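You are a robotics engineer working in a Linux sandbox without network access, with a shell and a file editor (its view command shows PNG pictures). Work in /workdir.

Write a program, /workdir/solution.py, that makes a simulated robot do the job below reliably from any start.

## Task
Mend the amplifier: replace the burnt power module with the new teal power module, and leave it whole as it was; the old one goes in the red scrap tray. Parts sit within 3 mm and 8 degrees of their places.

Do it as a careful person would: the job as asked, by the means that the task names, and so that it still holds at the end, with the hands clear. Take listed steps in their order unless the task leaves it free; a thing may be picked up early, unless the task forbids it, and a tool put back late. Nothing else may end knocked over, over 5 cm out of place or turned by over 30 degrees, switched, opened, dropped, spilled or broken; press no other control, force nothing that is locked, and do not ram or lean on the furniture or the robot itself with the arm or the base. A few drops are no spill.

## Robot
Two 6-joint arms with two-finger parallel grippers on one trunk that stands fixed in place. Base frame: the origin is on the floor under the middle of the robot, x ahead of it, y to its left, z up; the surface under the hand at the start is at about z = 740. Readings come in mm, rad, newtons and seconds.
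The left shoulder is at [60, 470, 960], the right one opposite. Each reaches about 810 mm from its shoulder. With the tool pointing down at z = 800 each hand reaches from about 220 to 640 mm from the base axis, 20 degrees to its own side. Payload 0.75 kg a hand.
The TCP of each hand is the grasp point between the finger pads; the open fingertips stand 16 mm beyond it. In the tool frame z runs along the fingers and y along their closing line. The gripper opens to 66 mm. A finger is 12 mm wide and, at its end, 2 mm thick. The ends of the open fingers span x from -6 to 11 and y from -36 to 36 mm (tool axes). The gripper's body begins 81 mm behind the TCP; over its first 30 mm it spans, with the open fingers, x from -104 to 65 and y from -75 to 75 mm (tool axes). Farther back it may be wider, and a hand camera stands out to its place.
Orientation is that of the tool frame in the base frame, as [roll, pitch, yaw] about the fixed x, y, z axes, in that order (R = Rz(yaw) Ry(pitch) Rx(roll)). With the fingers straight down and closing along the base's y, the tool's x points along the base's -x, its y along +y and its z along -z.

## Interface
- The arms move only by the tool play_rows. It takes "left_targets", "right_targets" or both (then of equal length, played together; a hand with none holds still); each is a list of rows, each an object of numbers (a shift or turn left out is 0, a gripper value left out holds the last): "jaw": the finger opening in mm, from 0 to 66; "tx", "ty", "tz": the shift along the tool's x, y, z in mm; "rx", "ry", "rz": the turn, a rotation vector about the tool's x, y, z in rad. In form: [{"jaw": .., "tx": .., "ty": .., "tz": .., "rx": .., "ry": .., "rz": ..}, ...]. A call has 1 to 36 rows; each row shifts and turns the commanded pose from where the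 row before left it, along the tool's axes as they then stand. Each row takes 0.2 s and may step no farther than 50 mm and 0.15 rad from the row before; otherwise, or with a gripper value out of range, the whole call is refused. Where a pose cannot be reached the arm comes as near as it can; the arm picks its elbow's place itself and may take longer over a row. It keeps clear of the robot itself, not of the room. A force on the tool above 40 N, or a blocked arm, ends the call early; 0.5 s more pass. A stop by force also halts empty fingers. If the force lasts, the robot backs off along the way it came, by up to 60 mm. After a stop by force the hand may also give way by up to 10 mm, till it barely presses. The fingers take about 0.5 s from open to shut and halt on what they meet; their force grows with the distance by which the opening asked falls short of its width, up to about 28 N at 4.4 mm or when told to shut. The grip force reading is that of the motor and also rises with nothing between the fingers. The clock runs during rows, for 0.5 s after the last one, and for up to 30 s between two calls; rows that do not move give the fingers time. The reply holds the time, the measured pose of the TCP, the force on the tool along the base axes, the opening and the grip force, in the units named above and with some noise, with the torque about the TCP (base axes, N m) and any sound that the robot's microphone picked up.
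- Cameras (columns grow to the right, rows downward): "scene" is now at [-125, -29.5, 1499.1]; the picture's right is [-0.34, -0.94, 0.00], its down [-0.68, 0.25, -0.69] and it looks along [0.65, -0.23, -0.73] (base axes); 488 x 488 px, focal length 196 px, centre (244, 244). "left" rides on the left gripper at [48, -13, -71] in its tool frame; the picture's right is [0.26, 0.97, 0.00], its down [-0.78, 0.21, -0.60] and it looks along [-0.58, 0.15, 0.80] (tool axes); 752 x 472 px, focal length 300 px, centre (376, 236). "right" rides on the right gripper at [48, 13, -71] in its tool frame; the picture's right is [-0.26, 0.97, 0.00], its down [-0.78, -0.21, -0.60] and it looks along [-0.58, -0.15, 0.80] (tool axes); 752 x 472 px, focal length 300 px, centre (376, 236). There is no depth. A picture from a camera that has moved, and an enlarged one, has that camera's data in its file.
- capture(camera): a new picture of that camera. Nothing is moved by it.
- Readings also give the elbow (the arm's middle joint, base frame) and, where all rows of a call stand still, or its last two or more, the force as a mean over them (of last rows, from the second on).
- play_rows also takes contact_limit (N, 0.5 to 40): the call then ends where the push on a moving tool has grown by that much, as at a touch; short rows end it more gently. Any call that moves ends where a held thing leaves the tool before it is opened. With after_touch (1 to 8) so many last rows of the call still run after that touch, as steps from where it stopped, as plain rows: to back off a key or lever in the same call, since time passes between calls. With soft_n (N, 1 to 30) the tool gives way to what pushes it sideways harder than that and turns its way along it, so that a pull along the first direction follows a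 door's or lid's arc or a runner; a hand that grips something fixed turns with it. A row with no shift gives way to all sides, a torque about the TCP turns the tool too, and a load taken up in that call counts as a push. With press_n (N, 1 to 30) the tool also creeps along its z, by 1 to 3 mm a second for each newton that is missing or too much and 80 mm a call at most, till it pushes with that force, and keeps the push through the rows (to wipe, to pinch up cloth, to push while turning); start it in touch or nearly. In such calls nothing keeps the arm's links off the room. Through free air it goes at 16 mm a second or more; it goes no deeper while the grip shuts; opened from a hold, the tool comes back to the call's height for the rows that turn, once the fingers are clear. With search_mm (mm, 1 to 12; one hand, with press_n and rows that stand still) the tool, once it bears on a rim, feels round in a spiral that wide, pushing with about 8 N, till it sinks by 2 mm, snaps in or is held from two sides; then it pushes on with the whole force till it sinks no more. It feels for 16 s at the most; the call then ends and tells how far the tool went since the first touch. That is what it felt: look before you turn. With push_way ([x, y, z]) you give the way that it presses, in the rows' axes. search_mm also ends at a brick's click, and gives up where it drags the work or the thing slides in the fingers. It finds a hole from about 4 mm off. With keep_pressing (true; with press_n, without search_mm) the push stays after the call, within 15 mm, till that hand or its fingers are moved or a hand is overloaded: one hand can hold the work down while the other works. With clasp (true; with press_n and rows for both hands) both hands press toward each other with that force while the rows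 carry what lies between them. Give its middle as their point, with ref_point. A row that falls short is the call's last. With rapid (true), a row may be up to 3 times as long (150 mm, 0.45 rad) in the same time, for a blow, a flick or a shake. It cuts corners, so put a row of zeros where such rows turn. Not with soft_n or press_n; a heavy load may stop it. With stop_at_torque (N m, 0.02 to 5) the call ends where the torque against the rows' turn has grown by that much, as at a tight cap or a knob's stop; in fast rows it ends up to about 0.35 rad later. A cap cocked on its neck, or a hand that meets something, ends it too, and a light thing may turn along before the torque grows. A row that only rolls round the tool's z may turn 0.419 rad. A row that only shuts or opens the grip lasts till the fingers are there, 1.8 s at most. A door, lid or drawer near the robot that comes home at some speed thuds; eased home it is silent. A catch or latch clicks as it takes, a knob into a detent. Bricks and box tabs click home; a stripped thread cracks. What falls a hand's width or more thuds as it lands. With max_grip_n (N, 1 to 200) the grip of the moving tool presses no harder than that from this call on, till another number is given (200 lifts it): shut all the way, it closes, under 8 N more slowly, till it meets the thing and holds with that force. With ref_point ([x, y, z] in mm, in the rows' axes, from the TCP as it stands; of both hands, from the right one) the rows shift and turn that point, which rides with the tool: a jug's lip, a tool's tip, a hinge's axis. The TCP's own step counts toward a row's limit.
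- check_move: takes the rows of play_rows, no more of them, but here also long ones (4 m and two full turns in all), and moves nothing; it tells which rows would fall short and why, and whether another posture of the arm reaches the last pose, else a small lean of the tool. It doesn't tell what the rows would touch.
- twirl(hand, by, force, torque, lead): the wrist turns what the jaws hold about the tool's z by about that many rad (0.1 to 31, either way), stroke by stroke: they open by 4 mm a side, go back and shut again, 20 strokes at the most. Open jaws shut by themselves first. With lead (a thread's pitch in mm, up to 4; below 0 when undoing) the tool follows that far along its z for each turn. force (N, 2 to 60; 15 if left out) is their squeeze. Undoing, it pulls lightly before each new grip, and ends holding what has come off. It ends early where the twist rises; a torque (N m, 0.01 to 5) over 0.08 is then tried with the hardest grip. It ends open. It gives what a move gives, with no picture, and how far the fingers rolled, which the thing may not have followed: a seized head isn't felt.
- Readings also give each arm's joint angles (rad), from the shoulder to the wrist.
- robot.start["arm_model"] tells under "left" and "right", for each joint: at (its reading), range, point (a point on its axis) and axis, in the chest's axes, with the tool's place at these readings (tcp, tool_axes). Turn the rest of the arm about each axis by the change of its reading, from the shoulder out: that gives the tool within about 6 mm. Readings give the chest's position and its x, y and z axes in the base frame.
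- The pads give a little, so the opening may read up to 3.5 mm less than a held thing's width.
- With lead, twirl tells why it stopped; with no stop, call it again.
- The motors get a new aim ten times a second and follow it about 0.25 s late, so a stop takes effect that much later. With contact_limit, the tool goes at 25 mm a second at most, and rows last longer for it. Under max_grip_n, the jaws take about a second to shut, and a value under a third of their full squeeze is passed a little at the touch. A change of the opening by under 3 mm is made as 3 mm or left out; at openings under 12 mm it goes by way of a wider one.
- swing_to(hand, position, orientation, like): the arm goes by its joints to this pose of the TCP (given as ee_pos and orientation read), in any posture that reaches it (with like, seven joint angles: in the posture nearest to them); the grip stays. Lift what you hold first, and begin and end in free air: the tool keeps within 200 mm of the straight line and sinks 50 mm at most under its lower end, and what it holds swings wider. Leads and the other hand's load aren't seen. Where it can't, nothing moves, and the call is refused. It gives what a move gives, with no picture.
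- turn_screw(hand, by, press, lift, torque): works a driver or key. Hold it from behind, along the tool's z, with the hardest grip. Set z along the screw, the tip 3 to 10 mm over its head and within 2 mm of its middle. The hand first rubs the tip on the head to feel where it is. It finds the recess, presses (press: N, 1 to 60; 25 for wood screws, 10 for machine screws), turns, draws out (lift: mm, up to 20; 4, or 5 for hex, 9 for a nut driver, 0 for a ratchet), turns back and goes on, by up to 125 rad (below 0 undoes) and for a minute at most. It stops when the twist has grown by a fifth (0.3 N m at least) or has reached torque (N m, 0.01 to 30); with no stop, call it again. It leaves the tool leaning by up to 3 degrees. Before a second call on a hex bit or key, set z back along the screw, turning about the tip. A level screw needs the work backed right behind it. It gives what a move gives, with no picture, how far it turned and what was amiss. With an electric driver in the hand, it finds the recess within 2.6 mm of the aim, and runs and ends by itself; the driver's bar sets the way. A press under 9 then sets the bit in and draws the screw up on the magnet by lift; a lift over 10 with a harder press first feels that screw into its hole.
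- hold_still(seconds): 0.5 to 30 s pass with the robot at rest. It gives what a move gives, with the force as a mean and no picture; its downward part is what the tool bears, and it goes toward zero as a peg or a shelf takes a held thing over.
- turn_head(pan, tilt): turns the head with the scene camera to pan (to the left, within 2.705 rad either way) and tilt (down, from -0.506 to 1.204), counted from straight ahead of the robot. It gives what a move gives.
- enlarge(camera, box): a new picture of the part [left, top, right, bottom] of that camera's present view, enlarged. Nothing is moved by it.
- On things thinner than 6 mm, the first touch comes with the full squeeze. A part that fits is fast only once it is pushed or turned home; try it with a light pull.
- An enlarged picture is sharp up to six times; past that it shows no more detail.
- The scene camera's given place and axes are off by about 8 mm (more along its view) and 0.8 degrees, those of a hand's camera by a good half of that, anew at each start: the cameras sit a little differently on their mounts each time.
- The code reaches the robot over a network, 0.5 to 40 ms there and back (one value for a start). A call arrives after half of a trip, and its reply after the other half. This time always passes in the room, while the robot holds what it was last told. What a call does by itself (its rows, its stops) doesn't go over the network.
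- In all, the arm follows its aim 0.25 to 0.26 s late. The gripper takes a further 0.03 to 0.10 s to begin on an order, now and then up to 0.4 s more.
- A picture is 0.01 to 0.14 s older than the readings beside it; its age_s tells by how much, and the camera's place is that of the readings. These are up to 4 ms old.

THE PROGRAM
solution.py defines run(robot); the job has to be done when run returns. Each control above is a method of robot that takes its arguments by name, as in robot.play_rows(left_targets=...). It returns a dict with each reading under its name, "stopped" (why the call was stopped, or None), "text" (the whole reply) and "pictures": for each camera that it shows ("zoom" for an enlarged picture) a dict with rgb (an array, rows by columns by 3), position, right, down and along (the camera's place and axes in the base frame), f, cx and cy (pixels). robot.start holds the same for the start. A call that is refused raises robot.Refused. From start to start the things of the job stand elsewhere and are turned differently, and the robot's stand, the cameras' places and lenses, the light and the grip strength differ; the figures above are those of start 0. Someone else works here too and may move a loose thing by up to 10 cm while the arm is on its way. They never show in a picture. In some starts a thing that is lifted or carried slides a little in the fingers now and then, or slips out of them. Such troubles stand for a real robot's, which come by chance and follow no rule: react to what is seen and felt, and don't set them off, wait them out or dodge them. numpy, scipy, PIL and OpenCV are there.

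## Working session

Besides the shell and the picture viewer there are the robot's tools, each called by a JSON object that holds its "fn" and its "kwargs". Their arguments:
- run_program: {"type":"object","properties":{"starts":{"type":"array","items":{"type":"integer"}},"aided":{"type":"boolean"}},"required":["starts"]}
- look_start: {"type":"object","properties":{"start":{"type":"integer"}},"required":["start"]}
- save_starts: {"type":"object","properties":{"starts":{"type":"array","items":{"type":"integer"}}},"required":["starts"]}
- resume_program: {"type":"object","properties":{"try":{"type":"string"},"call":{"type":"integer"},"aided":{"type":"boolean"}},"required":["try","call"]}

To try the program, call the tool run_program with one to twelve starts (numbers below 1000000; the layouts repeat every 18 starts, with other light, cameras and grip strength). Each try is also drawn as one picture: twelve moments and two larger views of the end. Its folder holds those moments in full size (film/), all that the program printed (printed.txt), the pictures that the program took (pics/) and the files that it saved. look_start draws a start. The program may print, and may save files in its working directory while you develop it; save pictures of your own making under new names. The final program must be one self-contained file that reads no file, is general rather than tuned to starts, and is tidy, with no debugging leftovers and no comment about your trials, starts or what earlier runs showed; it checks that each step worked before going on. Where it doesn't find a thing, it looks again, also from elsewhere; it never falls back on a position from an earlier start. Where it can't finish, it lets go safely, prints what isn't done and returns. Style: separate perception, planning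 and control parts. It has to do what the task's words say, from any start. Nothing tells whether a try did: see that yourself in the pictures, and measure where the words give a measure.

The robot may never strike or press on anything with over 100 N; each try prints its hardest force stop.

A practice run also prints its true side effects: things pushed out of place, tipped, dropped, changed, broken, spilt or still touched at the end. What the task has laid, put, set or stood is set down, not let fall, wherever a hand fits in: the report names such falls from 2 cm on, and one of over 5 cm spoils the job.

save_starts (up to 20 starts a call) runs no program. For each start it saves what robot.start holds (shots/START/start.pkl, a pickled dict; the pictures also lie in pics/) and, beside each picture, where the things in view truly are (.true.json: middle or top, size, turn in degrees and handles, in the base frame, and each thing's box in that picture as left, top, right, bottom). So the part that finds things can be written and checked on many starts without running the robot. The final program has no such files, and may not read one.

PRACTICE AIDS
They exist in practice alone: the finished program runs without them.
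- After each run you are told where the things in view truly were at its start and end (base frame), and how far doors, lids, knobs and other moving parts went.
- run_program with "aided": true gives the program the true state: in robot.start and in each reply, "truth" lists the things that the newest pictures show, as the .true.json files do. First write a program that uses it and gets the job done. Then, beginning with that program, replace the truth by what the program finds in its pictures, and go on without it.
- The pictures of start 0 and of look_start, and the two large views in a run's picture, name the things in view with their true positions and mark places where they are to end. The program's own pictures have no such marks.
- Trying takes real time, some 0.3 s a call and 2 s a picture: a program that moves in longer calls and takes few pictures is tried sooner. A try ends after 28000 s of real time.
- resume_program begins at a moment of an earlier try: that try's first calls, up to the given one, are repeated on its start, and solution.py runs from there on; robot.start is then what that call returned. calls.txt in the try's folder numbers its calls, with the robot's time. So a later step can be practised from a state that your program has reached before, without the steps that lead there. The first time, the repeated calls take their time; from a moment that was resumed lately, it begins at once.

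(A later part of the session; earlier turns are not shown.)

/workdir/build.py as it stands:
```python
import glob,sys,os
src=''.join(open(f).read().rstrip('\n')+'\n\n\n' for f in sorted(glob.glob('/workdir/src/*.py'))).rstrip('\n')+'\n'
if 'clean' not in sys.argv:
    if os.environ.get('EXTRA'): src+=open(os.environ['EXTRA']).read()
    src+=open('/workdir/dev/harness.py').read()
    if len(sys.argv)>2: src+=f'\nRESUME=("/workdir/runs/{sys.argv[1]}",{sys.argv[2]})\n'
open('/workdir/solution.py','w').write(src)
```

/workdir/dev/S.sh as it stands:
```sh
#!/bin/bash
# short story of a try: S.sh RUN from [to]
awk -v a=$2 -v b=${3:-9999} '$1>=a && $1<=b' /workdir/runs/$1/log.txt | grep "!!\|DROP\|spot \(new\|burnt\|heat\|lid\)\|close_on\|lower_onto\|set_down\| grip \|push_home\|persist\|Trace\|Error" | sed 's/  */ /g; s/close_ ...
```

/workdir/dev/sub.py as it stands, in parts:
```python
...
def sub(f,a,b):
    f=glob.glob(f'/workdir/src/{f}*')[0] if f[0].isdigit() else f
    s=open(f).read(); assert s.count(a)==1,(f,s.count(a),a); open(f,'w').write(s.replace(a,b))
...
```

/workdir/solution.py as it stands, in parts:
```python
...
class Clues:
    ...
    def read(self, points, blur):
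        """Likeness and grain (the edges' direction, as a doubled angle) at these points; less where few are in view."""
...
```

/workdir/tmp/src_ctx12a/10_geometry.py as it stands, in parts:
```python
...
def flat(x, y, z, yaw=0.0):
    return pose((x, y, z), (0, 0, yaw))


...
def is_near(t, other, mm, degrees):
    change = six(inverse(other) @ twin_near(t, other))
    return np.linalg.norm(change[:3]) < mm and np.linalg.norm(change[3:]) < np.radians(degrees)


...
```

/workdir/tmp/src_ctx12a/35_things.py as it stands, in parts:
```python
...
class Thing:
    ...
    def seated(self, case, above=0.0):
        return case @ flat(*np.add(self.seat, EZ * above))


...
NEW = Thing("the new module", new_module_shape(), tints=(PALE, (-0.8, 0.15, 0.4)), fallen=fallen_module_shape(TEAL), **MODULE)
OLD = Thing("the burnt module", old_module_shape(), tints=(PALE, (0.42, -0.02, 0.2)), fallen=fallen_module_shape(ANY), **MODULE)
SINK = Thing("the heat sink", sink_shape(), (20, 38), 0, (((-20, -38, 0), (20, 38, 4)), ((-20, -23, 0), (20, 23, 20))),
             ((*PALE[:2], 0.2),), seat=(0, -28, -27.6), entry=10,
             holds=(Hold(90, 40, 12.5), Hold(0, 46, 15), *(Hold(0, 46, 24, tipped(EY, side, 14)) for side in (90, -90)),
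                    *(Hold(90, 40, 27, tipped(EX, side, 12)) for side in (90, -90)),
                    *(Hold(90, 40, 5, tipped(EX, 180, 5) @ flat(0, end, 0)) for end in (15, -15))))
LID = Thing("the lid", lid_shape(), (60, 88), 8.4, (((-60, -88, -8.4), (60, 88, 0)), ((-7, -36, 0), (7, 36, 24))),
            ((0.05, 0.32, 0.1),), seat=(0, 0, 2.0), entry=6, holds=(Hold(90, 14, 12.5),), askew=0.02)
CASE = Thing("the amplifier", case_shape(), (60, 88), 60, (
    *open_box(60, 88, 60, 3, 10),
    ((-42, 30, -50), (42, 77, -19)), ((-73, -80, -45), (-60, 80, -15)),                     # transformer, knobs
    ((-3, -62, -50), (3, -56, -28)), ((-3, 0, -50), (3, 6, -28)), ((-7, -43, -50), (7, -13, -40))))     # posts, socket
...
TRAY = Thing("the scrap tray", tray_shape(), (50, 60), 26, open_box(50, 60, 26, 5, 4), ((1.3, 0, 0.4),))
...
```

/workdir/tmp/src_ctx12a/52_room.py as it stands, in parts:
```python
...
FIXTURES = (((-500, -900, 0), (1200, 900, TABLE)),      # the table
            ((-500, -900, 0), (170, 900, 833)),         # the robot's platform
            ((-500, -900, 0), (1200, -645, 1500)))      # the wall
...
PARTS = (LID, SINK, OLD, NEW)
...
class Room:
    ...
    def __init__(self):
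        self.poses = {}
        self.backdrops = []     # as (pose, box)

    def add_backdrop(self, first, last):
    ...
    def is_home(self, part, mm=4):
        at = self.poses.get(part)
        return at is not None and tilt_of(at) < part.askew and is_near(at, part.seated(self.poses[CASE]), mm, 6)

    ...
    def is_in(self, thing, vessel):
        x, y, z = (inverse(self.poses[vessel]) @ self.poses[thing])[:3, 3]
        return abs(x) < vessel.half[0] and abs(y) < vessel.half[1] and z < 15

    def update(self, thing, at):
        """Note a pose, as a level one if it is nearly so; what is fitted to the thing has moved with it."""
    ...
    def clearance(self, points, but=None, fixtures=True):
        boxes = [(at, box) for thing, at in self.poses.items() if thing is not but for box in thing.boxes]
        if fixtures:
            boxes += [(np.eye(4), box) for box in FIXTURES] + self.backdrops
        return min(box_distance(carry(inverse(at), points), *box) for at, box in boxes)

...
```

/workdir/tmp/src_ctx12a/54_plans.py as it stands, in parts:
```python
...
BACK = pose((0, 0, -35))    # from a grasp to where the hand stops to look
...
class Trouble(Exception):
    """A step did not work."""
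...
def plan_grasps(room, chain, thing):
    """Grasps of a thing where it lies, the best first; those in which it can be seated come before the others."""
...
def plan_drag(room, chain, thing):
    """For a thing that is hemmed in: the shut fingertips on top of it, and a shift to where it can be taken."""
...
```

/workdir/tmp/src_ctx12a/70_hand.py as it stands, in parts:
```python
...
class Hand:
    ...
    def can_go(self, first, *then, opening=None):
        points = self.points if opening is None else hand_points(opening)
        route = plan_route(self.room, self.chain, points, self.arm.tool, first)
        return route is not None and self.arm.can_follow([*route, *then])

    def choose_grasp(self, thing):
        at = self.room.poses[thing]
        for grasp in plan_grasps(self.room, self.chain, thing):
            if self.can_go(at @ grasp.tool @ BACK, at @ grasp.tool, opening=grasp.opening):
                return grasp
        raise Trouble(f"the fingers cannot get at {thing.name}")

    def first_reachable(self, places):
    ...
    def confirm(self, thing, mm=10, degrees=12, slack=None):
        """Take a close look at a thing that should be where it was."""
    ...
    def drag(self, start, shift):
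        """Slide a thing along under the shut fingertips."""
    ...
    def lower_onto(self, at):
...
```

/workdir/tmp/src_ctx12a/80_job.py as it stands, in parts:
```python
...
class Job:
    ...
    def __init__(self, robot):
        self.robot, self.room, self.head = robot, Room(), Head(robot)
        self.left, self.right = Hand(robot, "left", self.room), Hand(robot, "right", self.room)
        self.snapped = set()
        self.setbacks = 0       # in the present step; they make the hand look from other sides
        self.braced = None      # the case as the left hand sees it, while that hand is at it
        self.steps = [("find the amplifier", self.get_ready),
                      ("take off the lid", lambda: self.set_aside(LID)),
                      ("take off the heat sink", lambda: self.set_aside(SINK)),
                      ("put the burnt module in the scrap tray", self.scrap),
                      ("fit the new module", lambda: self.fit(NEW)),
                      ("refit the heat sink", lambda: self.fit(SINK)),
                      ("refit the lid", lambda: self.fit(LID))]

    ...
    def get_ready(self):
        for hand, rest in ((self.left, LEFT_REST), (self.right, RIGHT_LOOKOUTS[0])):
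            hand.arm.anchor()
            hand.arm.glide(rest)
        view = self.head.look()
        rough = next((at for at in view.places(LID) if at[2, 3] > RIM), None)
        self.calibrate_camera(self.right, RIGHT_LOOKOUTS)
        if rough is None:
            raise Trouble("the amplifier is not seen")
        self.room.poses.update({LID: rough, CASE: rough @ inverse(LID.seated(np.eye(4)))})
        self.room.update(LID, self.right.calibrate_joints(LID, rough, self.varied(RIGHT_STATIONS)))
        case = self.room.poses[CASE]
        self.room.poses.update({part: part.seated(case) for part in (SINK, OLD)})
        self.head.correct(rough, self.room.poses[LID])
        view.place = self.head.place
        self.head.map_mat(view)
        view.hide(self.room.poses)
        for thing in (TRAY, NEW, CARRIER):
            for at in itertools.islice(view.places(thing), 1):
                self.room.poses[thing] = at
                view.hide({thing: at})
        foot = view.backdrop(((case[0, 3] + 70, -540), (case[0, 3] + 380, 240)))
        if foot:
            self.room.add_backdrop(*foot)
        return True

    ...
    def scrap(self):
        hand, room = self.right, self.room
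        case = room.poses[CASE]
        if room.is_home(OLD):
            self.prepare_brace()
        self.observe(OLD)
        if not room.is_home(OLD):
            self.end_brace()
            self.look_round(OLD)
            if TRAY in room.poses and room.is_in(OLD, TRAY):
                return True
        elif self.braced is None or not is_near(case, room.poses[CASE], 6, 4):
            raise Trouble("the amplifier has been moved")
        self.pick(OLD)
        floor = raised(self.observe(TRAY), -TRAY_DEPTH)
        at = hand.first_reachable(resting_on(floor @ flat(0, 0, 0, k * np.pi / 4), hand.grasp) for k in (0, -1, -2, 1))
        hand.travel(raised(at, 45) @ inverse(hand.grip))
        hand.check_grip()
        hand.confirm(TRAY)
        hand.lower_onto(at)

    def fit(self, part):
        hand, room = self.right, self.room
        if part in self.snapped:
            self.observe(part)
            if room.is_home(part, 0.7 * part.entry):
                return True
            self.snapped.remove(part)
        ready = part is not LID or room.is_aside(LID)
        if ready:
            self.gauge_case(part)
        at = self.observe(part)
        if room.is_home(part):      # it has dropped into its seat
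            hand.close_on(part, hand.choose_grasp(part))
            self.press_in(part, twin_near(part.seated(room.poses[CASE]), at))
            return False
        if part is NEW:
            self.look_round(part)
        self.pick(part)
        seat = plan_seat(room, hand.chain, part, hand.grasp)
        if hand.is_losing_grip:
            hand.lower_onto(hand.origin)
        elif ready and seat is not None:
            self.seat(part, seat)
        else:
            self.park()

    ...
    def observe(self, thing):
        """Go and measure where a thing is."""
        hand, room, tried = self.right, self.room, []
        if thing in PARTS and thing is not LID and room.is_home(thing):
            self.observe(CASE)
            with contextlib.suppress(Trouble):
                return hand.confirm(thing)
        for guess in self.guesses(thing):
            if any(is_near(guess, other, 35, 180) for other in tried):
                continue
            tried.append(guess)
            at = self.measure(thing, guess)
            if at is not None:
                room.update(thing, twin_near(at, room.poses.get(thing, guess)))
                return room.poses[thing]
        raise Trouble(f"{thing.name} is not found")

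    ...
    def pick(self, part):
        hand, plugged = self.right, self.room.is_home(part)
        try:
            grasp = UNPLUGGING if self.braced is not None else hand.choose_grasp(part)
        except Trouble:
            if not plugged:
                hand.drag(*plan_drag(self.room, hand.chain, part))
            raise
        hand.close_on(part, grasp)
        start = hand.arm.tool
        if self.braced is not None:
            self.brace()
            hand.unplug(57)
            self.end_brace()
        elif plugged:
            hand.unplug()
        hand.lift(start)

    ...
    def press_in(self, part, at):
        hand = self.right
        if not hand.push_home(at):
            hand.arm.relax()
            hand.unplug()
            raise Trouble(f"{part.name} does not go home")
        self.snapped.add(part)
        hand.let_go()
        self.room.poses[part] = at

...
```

```bash
cd /workdir; dev/S.sh 057_start217 0 2>/dev/null | grep -v CANNOT | awk '$1>=150 && $1<=335' | cut -c1-170 | grep -v "None (0.0" | head -60; grep -n -i "drag" runs/057_start217/log.txt | cut -c1-200
```

```text
 156 spot burnt module [491.0 -85.1 771.1 y18.6 t0.3] (0.71, 108) 4 true(482 -84 760 y19 t29)
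 159 spot burnt module [489.0 -86.0 773.1 y19.4 t3.6] (0.79, 108) 6 true(482 -84 760 y19 t29)
 162 spot burnt module [490.9 -85.2 770.4 y19.5 t1.5] (0.76, 108) 5 true(482 -84 760 y19 t29)
 162 spot burnt module AGREED [495.1 -83.4 771.2 y-160.5 t26.5] [('[495.4 -83.2 771.8 y-160.3 t29.2]', 1.15)]
 162 !! choose_grasp Trouble('the fingers cannot get at the burnt module')
 183 spot burnt module [499.6 -80.8 771.7 y5.4 t26.5] (0.93, 108) 1 true(485 -81 760 y6 t29)
 186 spot burnt module [498.9 -80.5 773.8 y6.8 t27.1] (0.87, 108) 5 true(485 -81 760 y6 t29)
 189 spot burnt module [499.7 -79.8 768.6 y5.6 t30.6] (1.0, 108) 1 true(485 -81 760 y6 t29)
 189 spot burnt module AGREED [499.7 -79.7 768.6 y-174.4 t30.5] [('[500.3 -80.8 771.7 y-173.7 t26.2]', 1.15)]
 189 !! choose_grasp Trouble('the fingers cannot get at the burnt module')
 211 spot burnt module [495.9 -88.2 771.3 y1.3 t26.1] (1.0, 108) 1 true(481 -88 760 y1 t29)
 211 !! choose_grasp Trouble('the fingers cannot get at the burnt module')
 232 spot burnt module [504.7 -89.0 771.0 y-0.2 t26.5] (0.98, 108) 1 true(490 -88 760 y-1 t29)
 232 !! choose_grasp Trouble('the fingers cannot get at the burnt module')
 254 spot burnt module [496.3 -96.6 771.5 y-3.5 t0.9] (0.98, 102) 2 true(486 -96 760 y-3 t0)
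 255 burnt module grasp[-2.8 0.0 3.0 y180.0 t0.0] w44 o58 False
 258 spot burnt module None (0.62, 94) 1 true(486 -96 760 y-3 t0)
 258 !! confirm Trouble('the burnt module is no longer seen where it was')
 264 spot burnt module [493.4 -93.5 765.2 y-4.2 t1.9] (0.77, 78) 4 true(486 -96 760 y-3 t0)
 265 burnt module grasp[2.8 0.0 3.0 y0.0 t0.0] w44 o58 False
 268 spot burnt module [495.9 -96.1 772.7 y-3.5 t2.6] (0.96, 107) 1 true(486 -96 760 y-3 t0)
 280 !! Trouble('the fingers did not close on the burnt module')
 291 spot burnt module [502.6 -142.6 751.4 y82.3 t2.0] (1.0, 43) 5 true(482 -118 772 y-17 t90)
 294 spot burnt module AGREED T[491.6 -115.1 780.1 y-5.6 t85.1] [('[491.9 -115.0 774.0 y175.9 t89.6]', 0.88)]
 295 burnt module grasp[-18.1 -8.3 -6.7 y-45.0 t90.0] w13 o27 False
 298 spot burnt module None (0.53, 63) 1 true(482 -118 772 y-17 t90)
 298 !! confirm Trouble('the burnt module is no longer seen where it was')
 304 spot burnt module T[493.0 -115.7 773.1 y173.6 t89.6] (1.0, 45) 6 true(482 -118 772 y-17 t90)
 310 spot burnt module AGREED T[493.0 -115.6 773.2 y-6.4 t89.6] [('[539.3 -174.6 764.9 y-70.6 t6.6]', 1.02)]
 311 burnt module grasp[-18.1 -8.3 -6.7 y-45.0 t90.0] w13 o27 False
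 314 !! confirm Trouble('the burnt module is no longer seen where it was')
 320 spot burnt module T[493.2 -116.0 772.5 y173.0 t89.8] (1.0, 44) 6 true(482 -118 772 y-17 t90)
 326 spot burnt module AGREED None [('[538.5 -174.8 765.3 y-70.3 t6.6]', 1.0)]
196: 162    drag T[481.5 -88.3 794.1 y90.0 t0.0]
231: 189    drag T[485.8 -81.2 792.4 y90.0 t0.0]
261: 211    drag T[481.4 -88.5 794.1 y90.0 t0.0]
291: 232    drag T[490.2 -89.0 793.9 y90.0 t0.0]
```

```bash
cd /workdir; cp -r src tmp/src_ctx13_start; cat > tmp/ed.py <<'E'
from sub import *
# 1: a module that fell into the tray is set down again
sub('70','''    def choose_grasp(self, thing):
        at = self.room.poses[thing]
        for grasp in plan_grasps(self.room, self.chain, thing):
            if self.can_go(at @ grasp.tool @ BACK, at @ grasp.tool, opening=grasp.opening):
                return grasp
        raise Trouble(f"the fingers cannot get at {thing.name}")
''','''    def grasps(self, thing):
        at = self.room.poses[thing]
        return (grasp for grasp in plan_grasps(self.room, self.chain, thing)
                if self.can_go(at @ grasp.tool @ BACK, at @ grasp.tool, opening=grasp.opening))

    def choose_grasp(self, thing):
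        for grasp in self.grasps(thing):
            return grasp
        raise Trouble(f"the fingers cannot get at {thing.name}")
''')
sub('80','''            if TRAY in room.poses and room.is_in(OLD, TRAY):
                return True
''','''            if TRAY in room.poses and room.is_in(OLD, TRAY):    # if it fell in, it is laid down properly where it can be
                if OLD in self.placed or self.setbacks > 3 or not any(hand.grasps(OLD)):
                    return True
''')
sub('80','''        hand.lower_onto(at)

    def fit(self, part):
        hand, room = self.right, self.room
        if part in self.snapped:
''','''        hand.lower_onto(at)
        self.placed.add(OLD)

    def fit(self, part):
        hand, room = self.right, self.room
        if part in self.placed:
''')
sub('80','self.snapped.remove(part)','self.placed.remove(part)')
sub('80','self.snapped.add(part)','self.placed.add(part)')
sub('80','''        self.snapped = set()
''','''        self.placed = set()     # the parts that were put where they are to end
        self.first_case = None  # the case's pose at the outset
''')
# 2: the case is measured whenever a part lies in it
sub('80','''        if thing in PARTS and thing is not LID and room.is_home(thing):
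            self.observe(CASE)
            with contextlib.suppress(Trouble):
                return hand.confirm(thing)
''','''        if thing in (SINK, OLD, NEW) and thing in room.poses and room.is_in(thing, CASE):
            self.observe(CASE)
            if room.is_home(thing):
                with contextlib.suppress(Trouble):
                    return hand.confirm(thing)
''')
sub('80','''        case = self.room.poses[CASE]
        self.room.poses.update({part: part.seated(case) for part in (SINK, OLD)})
''','''        case = self.first_case = self.room.poses[CASE]
        self.room.poses.update({part: part.seated(case) for part in (SINK, OLD)})
''')
sub('80','''        hand, plugged = self.right, self.room.is_home(part)
''','''        hand, room, plugged = self.right, self.room, self.room.is_home(part)
''')
sub('80','''            if not plugged:
                hand.drag(*plan_drag(self.room, hand.chain, part))
''','''            case_slides = room.is_in(part, CASE) and not is_near(room.poses[CASE], self.first_case, 18, 10)
            if not plugged and not case_slides:
                hand.drag(*plan_drag(room, hand.chain, part))
''')
# 3: the fixtures in the frame of the calibrated arm
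sub('52','(170, 900, 833)),         #','(176, 900, 833)),         #')
sub('52','''        self.backdrops = []     # as (pose, box)
''','''        self.base = np.eye(4)   # the robot's base, as the calibrated right arm reckons places
        self.backdrops = []     # as (pose, box)
''')
sub('52','[(np.eye(4), box) for box in FIXTURES]','[(self.base, box) for box in FIXTURES]')
sub('80','''        case = self.first_case =''','''        self.room.base = flat(*(self.right.arm.tool - self.right.arm.read_pose)[:2, 3], 0)
        case = self.first_case =''')
E
PYTHONPATH=$PYTHONPATH:dev:. python3 tmp/ed.py; grep -n "snapped" -r src dev/*.py; cat src/10_geometry.py; cat dev/harness.py
```

```text
dev/t90.py:25:    print(' snapped: pct',np.percentile(d,[0,2,50,98,100],axis=0).round(1).T.tolist())
# ---------------------------------------------------------------------------
# Geometry helpers (mm and rad; a pose is a 4 x 4 matrix)
# ---------------------------------------------------------------------------

EX, EY, EZ = np.eye(3)


def unit(v):
    v = np.asarray(v, float)
    return v / np.maximum(np.linalg.norm(v, axis=-1, keepdims=True), 1e-9)


def pose(shift=(0, 0, 0), turn=(0, 0, 0)):
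    """The pose with this shift and this rotation vector."""
    out = np.eye(4)
    out[:3, :3] = cv2.Rodrigues(np.asarray(turn, float))[0]
    out[:3, 3] = shift
    return out


def many_poses(shifts, turns):
    out = np.tile(np.eye(4), (len(turns), 1, 1))
    out[:, :3, :3], out[:, :3, 3] = turns.as_matrix(), shifts
    return out


def flat(x, y, z, yaw=0.0):
    return pose((x, y, z), (0, 0, yaw))


def inverse(t):
    out = np.eye(4)
    out[:3, :3] = t[:3, :3].T
    out[:3, 3] = -t[:3, :3].T @ t[:3, 3]
    return out


def carry(t, points):
    return np.asarray(points, float) @ t[:3, :3].T + t[:3, 3]


def turn_of(t):
    return Rotation.from_matrix(t[:3, :3]).as_rotvec()


def six(t):
    return np.r_[t[:3, 3], turn_of(t)]


def gap(goal, now):
    """Shift and turn from one pose to another, along the outer frame's axes."""
    return np.r_[goal[:3, 3] - now[:3, 3], turn_of(goal @ inverse(now))]


def yaw_of(t):
    return float(np.arctan2(t[1, 0] - t[0, 1], t[0, 0] + t[1, 1]))


def tilt_of(t):
    return float(np.arccos(np.clip(t[2, 2], -1, 1)))


def level(t):
    return flat(*t[:3, 3], yaw_of(t))


def twins(t):
    """The two poses that look alike for a thing that fits either way round."""
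    return t, t @ flat(0, 0, 0, np.pi)


def twin_near(t, other):
    return min(twins(t), key=lambda twin: np.linalg.norm(turn_of(inverse(other) @ twin)))


def is_near(t, other, mm, degrees):
    change = six(inverse(other) @ twin_near(t, other))
    return np.linalg.norm(change[:3]) < mm and np.linalg.norm(change[3:]) < np.radians(degrees)


def raised(t, by):
    return shifted(t, EZ * by)


def wrap(angle, period=2 * np.pi):
    return (angle + period / 2) % period - period / 2


def shifted(t, by):
    """The same pose, moved along the outer frame's axes."""
    out = t.copy()
    out[:3, 3] += by
    return out


def spread(shift_mm, turn_deg):
    """Six standard deviations of a pose."""
    return np.r_[np.broadcast_to(shift_mm, 3), np.radians(np.broadcast_to(turn_deg, 3))].astype(float)


def corners(low, high):
    return np.array(list(itertools.product(*zip(low, high))), float)


def between(start, end, count):
    """Evenly spaced poses on the straight way from one pose to another, the last one included."""
    turn = turn_of(inverse(start) @ end)
    return [shifted(start @ pose(turn=turn * k / count), (end - start)[:3, 3] * k / count) for k in range(1, count + 1)]




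# ======================= development harness (not part of the program) =======================
import os, sys, pickle, time, traceback
np.set_printoptions(precision=1, suppress=True, linewidth=220, floatmode="fixed")
class Tape:
    """Records all replies; can replay the first calls of an earlier try."""
    def __init__(s, robot, source=None, upto=10**9):
        s.robot, s.n, s.tape, s.source, s.upto, s.truth = robot, 0, [], source, upto, {}
        s.Refused = robot.Refused if robot else type("Refused", (Exception,), {})
        if source: s.old = pickle.load(open(source + "/tape.pkl", "rb"))
        s.start = s.dress(s.old[0], 0) if source else robot.start
        s.keep("start", {}, s.start)
    def dress(s, rec, n):
        r = dict(rec[2]); r["pictures"] = {k: {**v, "rgb": cv2.imdecode(v["png"], 1)} for k, v in r.get("pictures", {}).items()}; return r
    def keep(s, name, kw, r):
        q = dict(r); q["pictures"] = {k: {**{a: b for a, b in v.items() if a != "rgb"}, "png": v["png"] if "png" in v else cv2.imencode(".png", np.ascontiguousarray(v["rgb"]))[1]} for k, v in (r.get("pictures") or {}).items()}
        s.tape.append((name, kw, q))
        for t in r.get("truth") or []:
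            if "centre" in t: s.truth[t["name"]] = (s.n, t)
    def __getattr__(s, name):
        def call(**kw):
            s.n += 1
            if s.source and s.n <= s.upto:
                if s.n >= len(s.old): raise SystemExit("end of tape")
                if s.old[s.n][0] != name: raise SystemExit(f"tape differs at {s.n}: {s.old[s.n][0]} / {name}")
                if "refused" in s.old[s.n][2]: s.tape.append(s.old[s.n]); raise s.Refused(s.old[s.n][2]["refused"])
                r = s.dress(s.old[s.n], s.n)
            else:
                try: r = getattr(s.robot, name)(**kw)
                except s.Refused as e:
                    s.tape.append((name, kw, {"refused": str(e)})); raise
            s.keep(name, kw, r); return r
        return call
TRUE = {"the lid": "amplifier lid", "the amplifier": "amplifier", "the new module": "teal power module", "the burnt module": "burnt power module",
        "the heat sink": "heat sink", "the scrap tray": "red scrap tray", "the carrier": "module carrier"}
def _p(T): return "[%.1f %.1f %.1f y%.1f t%.1f]" % (*T[:3, 3], np.degrees(yaw_of(T)), np.degrees(tilt_of(T)))
def _t(T): return _p(T @ DOWN)
def _d(v): v = np.array(v); v[3:] = np.degrees(v[3:]); return " ".join("%.1f" % x for x in v)
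def _f(v):
    if isinstance(v, Thing): return v.name[4:]
    if isinstance(v, np.ndarray) and v.shape == (4, 4): return _p(v) if v[2, 2] > 0 else "T" + _t(v)
    if isinstance(v, Grasp): return f"grasp{_t(v.tool)} w{v.width} o{v.opening} {v.fits_case}"
    if isinstance(v, (int, float, bool, str, np.floating, np.bool_, type(None))): return str(v)
    return "."
class Dbg: depth = 0; out = None; tape = None; job = None; hook = None
def log(*a): print("%4d" % Dbg.tape.n, " " * Dbg.depth + " ".join(map(str, a)), file=Dbg.out)
def _wrap(owner, name, after=None, enter=True):
    fn = owner[name] if isinstance(owner, dict) else getattr(owner, name)
    def w(*a, **k):
        if enter: log(name, *[x for x in map(_f, a) if x != "."]); Dbg.depth += 1
        try: r = fn(*a, **k)
        except Exception as e:
            if not getattr(e, "told", 0): log("!!", name, repr(e)[:300]); e.told = 1
            raise
        finally: Dbg.depth -= enter
        if after: after(r, *a, **k)
        return r
    if isinstance(owner, dict): owner[name] = w
    else: setattr(owner, name, w)
def _arm(tag):
    def after(r, arm, goal=None, *a, **k):
        goal = a[-1] if tag == "glide" and a else goal
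        log(arm.side[0], tag, *([a[0]] if tag == "lean" else []), _t(arm.tool), "miss", _d(gap(goal, arm.tool)) if isinstance(goal, np.ndarray) else "", "F", arm.force.round().astype(int), "w", arm.opening, *([r] if r is not None else []), *(arm.sounds[-1:] if tag == "lean" else []))
    return after
def _truth(thing):
    n, t = Dbg.tape.truth.get(TRUE[thing.name], (None, None))
    return "" if t is None or n != Dbg.tape.n else "true(%.0f %.0f %.0f y%.0f t%.0f)" % (*t["centre"], wrap(t["yaw"] + 90, 180), t["tilt"])
_said = set()
def print(*a, file=None):
    import builtins
    if file: return builtins.print(*a, file=file)
    if a not in _said and not a[0].endswith("dropped"): builtins.print(*a)
    _said.add(a)
def install():
    for n in ("glide", "settle", "lean", "jaws"): _wrap(Arm, n, _arm(n), False)
    for n, v in list(vars(Job).items()):
        if callable(v) and n not in ("__init__", "run", "guesses", "measure", "varied"): _wrap(Job, n)
    for n, v in list(vars(Hand).items()):
        if callable(v) and n not in ("__init__", "look", "travel", "check_grip", "confirm", "first_reachable", "can_go", "choose_grasp"): _wrap(Hand, n)
    _wrap(Hand, "check_grip", lambda r, h: log("grip", _d(six(h.grasp.tool @ h.grip)), "load", _p(h.load), _truth(h.held)), False)
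    _wrap(Hand, "confirm", None, False)
    def loc(r, v, thing, *a, **k): v.best = max(getattr(v, "best", (0, 0)), (round(r.share, 2), r.count)); v.fits = getattr(v, "fits", []) + [(thing, r)]
    _wrap(View, "locate", loc, False)
    def spot(r, v, thing, *a, **k):
        log("spot", _f(thing), _f(r), v.best, len(v.fits), _truth(thing)); v.best = (0, 0)
        if Dbg.hook: Dbg.hook(v, thing, r)
    _wrap(View, "best_fit", lambda r, *a, **k: spot(r.pose if r else None, *a, **k), False)
    _wrap(View, "recognise", spot, False)
    g = globals()
    _wrap(g, "confirmed_pose", lambda r, t, v, f: log("spot", _f(t), "AGREED", _f(r), [(_f(a), round(float(s), 2)) for a, s in f[:1]]), False)
    _wrap(Room, "can_lie", lambda r, room, t, at: r or sys._getframe(2).f_code.co_name != "measure" or log("spot", _f(t), "CANNOT LIE", room.clearance(carry(at, body_points(t)), t)), False)
    _wrap(Hand, "choose_grasp", lambda r, *a: log(_f(r)), False)
    _wrap(Arm, "can_follow", lambda r, a, g: r or log("cannot follow", _f(g[-1])), False)
    _wrap(g, "fit_offsets", lambda r, *a: log("offsets", np.degrees(r[0]), _p(r[1]), "miss %.1f" % r[2]), False)
_run = run
def run(robot, source=None, upto=10**9, out="log.txt"):
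    source, upto = (source, upto) if source else globals().get("RESUME", (None, 0))
    Dbg.out = open(out, "w", buffering=1); Dbg.tape = Tape(robot, source, upto); install()
    try:
        Dbg.job = Job(Dbg.tape); Dbg.job.run()
    except Exception:
        log(traceback.format_exc()); print(traceback.format_exc()[-400:])
    finally:
        if robot: pickle.dump(Dbg.tape.tape, open("tape.pkl", "wb"))
        log("cpu", time.process_time())
```

```bash
cd /workdir; sed -i 's/"first_reachable", "can_go", "choose_grasp")/"first_reachable", "can_go", "choose_grasp", "grasps")/' dev/harness.py; EXTRA=dev/x3.py python3 build.py; python3 -c "import ast;ast.parse(open('solution.py').read())"
```

```text
(no output)
```

{"fn": "run_program", "kwargs": {"starts": [234,235,236,237,217,218], "aided": true}}

```text
start 234: the program ran to its end; ended at 649 s after 539 calls; force stops 0; side effects: none; picture: runs/058_start234/film.png
truly, at the start (base frame, mm): teal power module middle [321.0, -119.0, 750.0], turned 3.0 degrees; amplifier lid middle [455.0, -30.0, 810.0], turned -90.0 degrees; red scrap tray top [525.0, -300.0, 744.0], turned -90.0 degrees; module carrier middle [385.0, -245.0, 746.0], turned -90.0 degrees; amplifier middle [449.0, -30.0, 770.0], turned -90.0 degrees; red scrap tray middle [525.0, -300.0, 753.0], turned -90.0 degrees
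truly, at the end (base frame, mm): teal power module middle [455.0, -58.0, 762.0], turned -90.0 degrees; heat sink middle [455.0, -58.0, 782.0], turned -90.0 degrees; amplifier lid middle [455.0, -30.0, 810.0], turned -90.0 degrees; burnt power module middle [525.0, -297.0, 766.0], turned 92.0 degrees; red scrap tray top [520.0, -302.0, 744.0], turned -90.0 degrees; module carrier middle [385.0, -245.0, 746.0], turned -90.0 degrees; red scrap tray middle [520.0, -302.0, 753.0], turned -90.0 degrees; amplifier middle [449.0, -30.0, 770.0], turned -90.0 degrees
fit the new module: the fingers cannot get at the new module
The amplifier is mended.

start 235: the program ran to its end; ended at 508 s after 443 calls; force stops 0; side effects: none; picture: runs/058_start235/film.png
truly, at the start (base frame, mm): teal power module middle [530.0, -176.0, 750.0], turned 20.0 degrees; amplifier lid middle [455.0, -30.0, 810.0], turned -90.0 degrees; red scrap tray top [525.0, -300.0, 744.0], turned -90.0 degrees; module carrier middle [385.0, -245.0, 746.0], turned -90.0 degrees; amplifier middle [449.0, -30.0, 770.0], turned -90.0 degrees; red scrap tray middle [525.0, -300.0, 753.0], turned -90.0 degrees
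truly, at the end (base frame, mm): teal power module middle [455.0, -58.0, 762.0], turned 91.0 degrees; heat sink middle [455.0, -59.0, 782.0], turned -90.0 degrees; amplifier lid middle [455.0, -31.0, 810.0], turned -90.0 degrees; burnt power module middle [500.0, -281.0, 754.0], turned 100.0 degrees; red scrap tray top [525.0, -300.0, 744.0], turned -90.0 degrees; module carrier middle [385.0, -245.0, 746.0], turned -90.0 degrees; red scrap tray middle [525.0, -300.0, 753.0], turned -90.0 degrees; amplifier middle [449.0, -31.0, 770.0], turned -90.0 degrees
refit the heat sink: the heat sink is no longer seen where it was
The amplifier is mended.

start 236: the program ran to its end; ended at 814 s after 639 calls; force stops 0; side effects: none; picture: runs/058_start236/film.png
truly, at the start (base frame, mm): teal power module middle [420.0, -188.0, 750.0], turned -107.0 degrees; amplifier lid middle [405.0, -30.0, 810.0], turned -90.0 degrees; red scrap tray top [475.0, -300.0, 744.0], turned -90.0 degrees; red scrap tray middle [475.0, -300.0, 753.0], turned -90.0 degrees; amplifier middle [399.0, -30.0, 770.0], turned -90.0 degrees; module carrier middle [335.0, -245.0, 746.0], turned -90.0 degrees; leaflet middle [655.0, -100.0, 873.0], turned -91.0 degrees
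truly, at the end (base frame, mm): heat sink middle [406.0, -58.0, 782.0], turned -90.0 degrees; amplifier lid middle [406.0, -30.0, 810.0], turned -89.0 degrees; burnt power module middle [478.0, -295.0, 754.0], turned -90.0 degrees; red scrap tray top [479.0, -299.0, 744.0], turned -90.0 degrees; module carrier middle [335.0, -245.0, 746.0], turned -90.0 degrees; red scrap tray middle [479.0, -299.0, 753.0], turned -90.0 degrees; amplifier middle [400.0, -30.0, 770.0], turned -89.0 degrees
fit the new module: the fingers cannot get at the new module
fit the new module: the new module is no longer seen where it was
The amplifier is mended.

start 237: the program ran to its end; ended at 526 s after 460 calls; force stops 0; side effects: none; picture: runs/058_start237/film.png
truly, at the start (base frame, mm): teal power module middle [419.0, -162.0, 750.0], turned -146.0 degrees; amplifier lid middle [455.0, -30.0, 810.0], turned -90.0 degrees; red scrap tray top [525.0, -300.0, 744.0], turned -90.0 degrees; module carrier middle [385.0, -245.0, 746.0], turned -90.0 degrees; amplifier middle [449.0, -30.0, 770.0], turned -90.0 degrees; red scrap tray middle [525.0, -300.0, 753.0], turned -90.0 degrees
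truly, at the end (base frame, mm): heat sink middle [454.0, -59.0, 782.0], turned -90.0 degrees; amplifier lid middle [454.0, -31.0, 810.0], turned -90.0 degrees; burnt power module middle [526.0, -295.0, 760.0], turned 91.0 degrees; red scrap tray top [524.0, -300.0, 744.0], turned -89.0 degrees; module carrier middle [385.0, -245.0, 746.0], turned -90.0 degrees; red scrap tray middle [524.0, -300.0, 753.0], turned -89.0 degrees; amplifier middle [448.0, -31.0, 770.0], turned -90.0 degrees
The amplifier is mended.

start 217: the program ran to its end; ended at 588 s after 514 calls; force stops 0; side effects: none; picture: runs/058_start217/film.png
truly, at the start (base frame, mm): teal power module middle [530.0, -176.0, 750.0], turned 20.0 degrees; amplifier lid middle [455.0, -30.0, 810.0], turned -90.0 degrees; red scrap tray top [525.0, -300.0, 744.0], turned -90.0 degrees; module carrier middle [385.0, -245.0, 746.0], turned -90.0 degrees; red scrap tray middle [525.0, -300.0, 753.0], turned -90.0 degrees; amplifier middle [449.0, -30.0, 770.0], turned -90.0 degrees
truly, at the end (base frame, mm): teal power module middle [457.0, -60.0, 762.0], turned 91.0 degrees; heat sink middle [457.0, -60.0, 782.0], turned -89.0 degrees; amplifier lid middle [456.0, -32.0, 810.0], turned -89.0 degrees; burnt power module middle [514.0, -293.0, 754.0], turned -92.0 degrees; red scrap tray top [525.0, -300.0, 744.0], turned -90.0 degrees; module carrier middle [385.0, -245.0, 746.0], turned -90.0 degrees; red scrap tray middle [525.0, -300.0, 753.0], turned -90.0 degrees; amplifier middle [450.0, -32.0, 770.0], turned -89.0 degrees
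fit the new module: the new module is no longer seen where it was
The amplifier is mended.

start 218: the program ran to its end; ended at 1602 s after 828 calls; force stops 0; side effects: amp burnt was dropped, not set down; picture: runs/058_start218/film.png
truly, at the start (base frame, mm): teal power module middle [420.0, -188.0, 750.0], turned -107.0 degrees; amplifier lid middle [405.0, -30.0, 810.0], turned -90.0 degrees; red scrap tray top [475.0, -300.0, 744.0], turned -90.0 degrees; module carrier middle [335.0, -245.0, 746.0], turned -90.0 degrees; amplifier middle [399.0, -30.0, 770.0], turned -90.0 degrees; red scrap tray middle [475.0, -300.0, 753.0], turned -90.0 degrees; leaflet middle [655.0, -100.0, 873.0], turned -91.0 degrees
truly, at the end (base frame, mm): teal power module middle [335.0, -589.0, 750.0], turned -83.0 degrees; heat sink middle [350.0, -351.0, 750.0], turned -178.0 degrees; amplifier lid middle [433.0, -477.0, 756.0], turned -179.0 degrees; burnt power module middle [504.0, -264.0, 754.0], turned -89.0 degrees; red scrap tray top [477.0, -292.0, 744.0], turned -89.0 degrees; module carrier middle [335.0, -250.0, 746.0], turned -90.0 degrees; red scrap tray middle [477.0, -292.0, 753.0], turned -89.0 degrees; amplifier middle [400.0, -29.0, 770.0], turned -89.0 degrees
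fit the new module: stopped in row 18 (right hand): the held thing left the tool; the commanded pose is now the measured one
fit the new module: the new module is hemmed in
fit the new module: the new module is not found
fit the new module: the new module is no longer seen where it was
fit the new module: the fingers did not close on the new module
Not done: fit the new module; refit the heat sink; refit the lid
```

```bash
cd /workdir; dev/S.sh 058_start218 0 2>/dev/null | grep -v CANNOT | awk '$1>=140' | cut -c1-170 | grep -v "None (0.0" | head -110
```

```text
 145 DROP the burnt module [482.0 -312.1 869.4 y152.8 t18.9]
 145 !! observe Trouble('dropped')
 153 spot burnt module [513.3 -280.6 760.9 y-0.3 t0.8] (1.0, 108) 2 true(504 -264 754 y1 t180)
 154 persist fit the new module
 160 spot new module [432.8 -199.2 760.5 y-18.5 t0.6] (0.88, 131) 6 true(420 -188 750 y-17 t0)
 163 new module grasp[0.0 2.8 3.0 y90.0 t0.0] w32 o46 True
 166 spot new module [432.9 -198.6 759.8 y-18.5 t0.3] (1.0, 131) 1 true(420 -188 750 y-17 t0)
 170 spot new module [432.7 -198.5 759.5 y-18.5 t0.5] (0.97, 131) 1 true(420 -188 750 y-17 t0)
 173 grip -0.2 -0.1 1.8 0.6 -1.4 -0.0 load [433.6 -198.8 843.2 y-18.6 t1.2] true(421 -188 833 y-17 t1)
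 178 DROP the new module [434.1 -170.4 871.0 y-14.9 t1.1]
 178 !! seat Trouble('dropped')
 189 spot new module None (0.46, 65) 6 true(400 -157 756 y-13 t90)
 192 spot new module None (0.37, 100) 5 true(400 -157 756 y-13 t90)
 195 spot new module None (0.3, 108) 6 true(400 -157 756 y-13 t90)
 195 spot new module AGREED [403.6 -165.6 757.3 y164.7 t89.7] [('T[404.4 -166.0 755.6 y164.5 t85.0]', 0.94)]
 198 new module grasp[22.7 2.8 -6.7 y90.0 t90.0] w13 o27 False
 201 spot new module [403.5 -165.2 756.6 y-15.3 t89.4] (0.95, 136) 1 true(400 -157 756 y-13 t90)
 208 grip -7.5 0.5 0.4 -0.1 1.0 -0.7 load [403.4 -166.1 828.4 y-15.9 t88.1] true(400 -158 827 y-14 t89)
 211 !! glide Trouble('stopped in row 18 (right hand): the held thing left the tool; the commanded pose is now the measured one')
 222 spot new module None (0.32, 164) 4 true(335 -589 750 y7 t29)
 225 spot new module None (0.39, 164) 3 true(335 -589 750 y7 t29)
 228 spot new module None (0.38, 164) 5 true(335 -589 750 y7 t29)
 228 spot new module AGREED [342.1 -599.5 759.3 y-174.3 t28.6] [('[342.2 -599.2 759.1 y-172.2 t26.5]', 1.17)]
 228 !! choose_grasp Trouble('the fingers cannot get at the new module')
 228 !! pick Trouble('the new module is hemmed in')
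 239 spot new module None (0.47, 109) 3 true(335 -589 750 y7 t29)
 242 spot new module None (0.4, 59) 5 true(335 -589 750 y7 t29)
 245 spot new module None (0.34, 117) 6 true(335 -589 750 y7 t29)
 245 spot new module AGREED None [('T[363.7 -361.9 754.7 y-88.4 t29.6]', 0.9)]
 248 spot new module None (0.44, 73) 6 true(335 -589 750 y7 t29)
 251 spot new module None (0.19, 108) 5 true(335 -589 750 y7 t29)
 254 spot new module None (0.29, 110) 6 true(335 -589 750 y7 t29)
 254 spot new module AGREED None [('T[362.3 -253.3 754.5 y-1.6 t87.6]', 0.84)]
 257 spot new module None (0.44, 73) 6 true(335 -589 750 y7 t29)
 260 spot new module None (0.3, 124) 5 true(335 -589 750 y7 t29)
 263 spot new module None (0.32, 132) 6 true(335 -589 750 y7 t29)
 263 spot new module AGREED None [('[331.8 -266.4 759.3 y0.1 t26.4]', 0.9)]
 266 spot new module None (0.41, 164) 1 true(335 -589 750 y7 t29)
 269 spot new module None (0.5, 141) 1 true(335 -589 750 y7 t29)
 272 spot new module None (0.43, 164) 1 true(335 -589 750 y7 t29)
 272 spot new module AGREED None [('T[437.8 13.9 775.6 y93.9 t8.6]', 0.54)]
 278 !! observe Trouble('the new module is not found')
 289 spot new module None (0.34, 76) 5 true(335 -589 750 y7 t29)
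 292 spot new module None (0.2, 164) 6 true(335 -589 750 y7 t29)
 295 spot new module None (0.35, 53) 3 true(335 -589 750 y7 t29)
 295 spot new module AGREED None [('T[358.7 -360.9 754.7 y-87.5 t28.1]', 0.83)]
 298 spot new module None (0.21, 141) 5 true(335 -589 750 y7 t29)
 301 spot new module None (0.29, 110) 6 true(335 -589 750 y7 t29)
 304 spot new module None (0.65, 61) 6 true(335 -589 750 y7 t29)
 304 spot new module AGREED T[345.2 -252.2 737.4 y-2.0 t2.3] [('[332.4 -240.0 759.4 y177.0 t26.7]', 0.84)]
 307 new module grasp[2.8 0.0 -30.9 y0.0 t180.0] w24 o38 False
 310 spot new module None (0.51, 190) 1 true(335 -589 750 y7 t29)
 310 !! confirm Trouble('the new module is no longer seen where it was')
 319 spot new module T[341.2 -252.8 745.3 y177.5 t3.7] (1.0, 68) 5 true(335 -589 750 y7 t29)
 322 spot new module T[349.0 -256.7 739.3 y180.0 t7.6] (0.86, 106) 6 true(335 -589 750 y7 t29)
 325 spot new module T[344.1 -252.7 739.2 y177.9 t6.4] (0.81, 104) 6 true(335 -589 750 y7 t29)
 325 spot new module AGREED T[344.3 -252.1 738.5 y-1.0 t6.2] [('T[346.9 -254.2 736.3 y0.2 t0.2]', 0.84)]
 328 new module grasp[2.8 0.0 -30.9 y0.0 t180.0] w24 o38 False
 331 spot new module None (0.53, 180) 1 true(335 -589 750 y7 t29)
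 331 !! confirm Trouble('the new module is no longer seen where it was')
 340 spot new module None (0.66, 143) 6 true(335 -589 750 y7 t29)
 343 spot new module T[344.5 -253.1 737.9 y178.2 t6.3] (0.84, 110) 6 true(335 -589 750 y7 t29)
 346 spot new module None (0.6, 162) 5 true(335 -589 750 y7 t29)
 346 spot new module AGREED T[349.0 -254.4 738.1 y178.1 t6.1] [('T[346.5 -253.3 736.4 y178.4 t0.5]', 0.82)]
 349 new module grasp[2.8 0.0 -30.9 y0.0 t180.0] w24 o38 False
 352 spot new module T[348.3 -253.1 735.7 y-179.9 t6.3] (1.0, 43) 1 true(335 -589 750 y7 t29)
 363 !! Trouble('the fingers did not close on the new module')
 374 spot new module T[348.2 -251.3 737.7 y176.8 t8.8] (0.76, 137) 6 true(335 -589 750 y7 t29)
 377 spot new module T[343.3 -249.2 738.9 y-179.9 t8.8] (0.89, 100) 6 true(335 -589 750 y7 t29)
 380 spot new module T[346.3 -251.6 736.0 y178.4 t5.3] (1.0, 49) 5 true(335 -589 750 y7 t29)
 380 spot new module AGREED T[347.9 -253.5 738.7 y-1.3 t3.8] [('T[346.2 -252.7 736.4 y-1.8 t0.3]', 0.84)]
 383 new module grasp[2.8 0.0 -30.9 y0.0 t180.0] w24 o38 False
 386 spot new module T[346.1 -251.5 738.2 y179.0 t3.7] (0.74, 102) 1 true(335 -589 750 y7 t29)
 395 !! Trouble('the fingers did not close on the new module')
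 406 spot new module T[344.0 -255.8 737.8 y-179.7 t8.7] (0.91, 88) 6 true(335 -589 750 y7 t29)
 409 spot new module T[347.5 -258.8 736.8 y178.5 t3.7] (1.0, 50) 6 true(335 -589 750 y7 t29)
 412 spot new module None (0.6, 159) 6 true(335 -589 750 y7 t29)
 412 spot new module AGREED None [('[333.1 -272.4 759.7 y-1.3 t2.6]', 0.84)]
 417 spot new module None (0.43, 44) 3 true(335 -589 750 y7 t29)
 420 spot new module None (0.43, 110) 6 true(335 -589 750 y7 t29)
 423 spot new module None (0.48, 108) 4 true(335 -589 750 y7 t29)
 423 spot new module AGREED None [('[358.5 -366.6 772.7 y-85.7 t85.1]', 0.92)]
 426 spot new module None (0.3, 164) 1 true(335 -589 750 y7 t29)
 429 spot new module None (0.28, 122) 2 true(335 -589 750 y7 t29)
 432 spot new module None (0.37, 108) 1 true(335 -589 750 y7 t29)
 432 spot new module AGREED None [('T[436.7 10.0 780.0 y90.4 t14.5]', 0.65)]
 438 !! observe Trouble('the new module is not found')
 447 spot new module T[343.3 -255.7 738.6 y-179.8 t9.5] (0.9, 100) 6 true(335 -589 750 y7 t29)
 450 spot new module None (0.29, 105) 6 true(335 -589 750 y7 t29)
 453 spot new module None (0.61, 170) 6 true(335 -589 750 y7 t29)
 453 spot new module AGREED None [('[318.9 -257.5 758.1 y-178.3 t85.6]', 0.83)]
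 458 spot new module None (0.32, 43) 3 true(335 -589 750 y7 t29)
 461 spot new module None (0.3, 108) 5 true(335 -589 750 y7 t29)
 464 spot new module None (0.31, 108) 4 true(335 -589 750 y7 t29)
 464 spot new module AGREED None [('[355.8 -352.0 771.7 y92.5 t77.7]', 0.94)]
 467 spot new module None (0.33, 131) 1 true(335 -589 750 y7 t29)
 470 spot new module None (0.25, 131) 2 true(335 -589 750 y7 t29)
 473 spot new module None (0.39, 108) 1 true(335 -589 750 y7 t29)
 473 spot new module AGREED None [('T[435.7 8.6 782.0 y91.0 t15.5]', 0.63)]
 479 !! observe Trouble('the new module is not found')
 488 spot new module T[347.9 -258.5 736.9 y178.8 t4.9] (1.0, 50) 5 true(335 -589 750 y7 t29)
 491 spot new module None (0.59, 162) 6 true(335 -589 750 y7 t29)
 494 spot new module T[346.2 -259.3 737.3 y178.3 t2.5] (1.0, 76) 6 true(335 -589 750 y7 t29)
 494 spot new module AGREED None [('[332.6 -268.3 761.7 y-1.3 t19.5]', 0.88)]
 499 spot new module None (0.31, 117) 5 true(335 -589 750 y7 t29)
 502 spot new module None (0.44, 108) 4 true(335 -589 750 y7 t29)
 505 spot new module None (0.38, 76) 5 true(335 -589 750 y7 t29)
 505 spot new module AGREED None [('[348.1 -374.0 776.9 y-103.8 t86.8]', 0.98)]
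 508 spot new module None (0.29, 121) 2 true(335 -589 750 y7 t29)
 511 spot new module None (0.37, 108) 1 true(335 -589 750 y7 t29)
```

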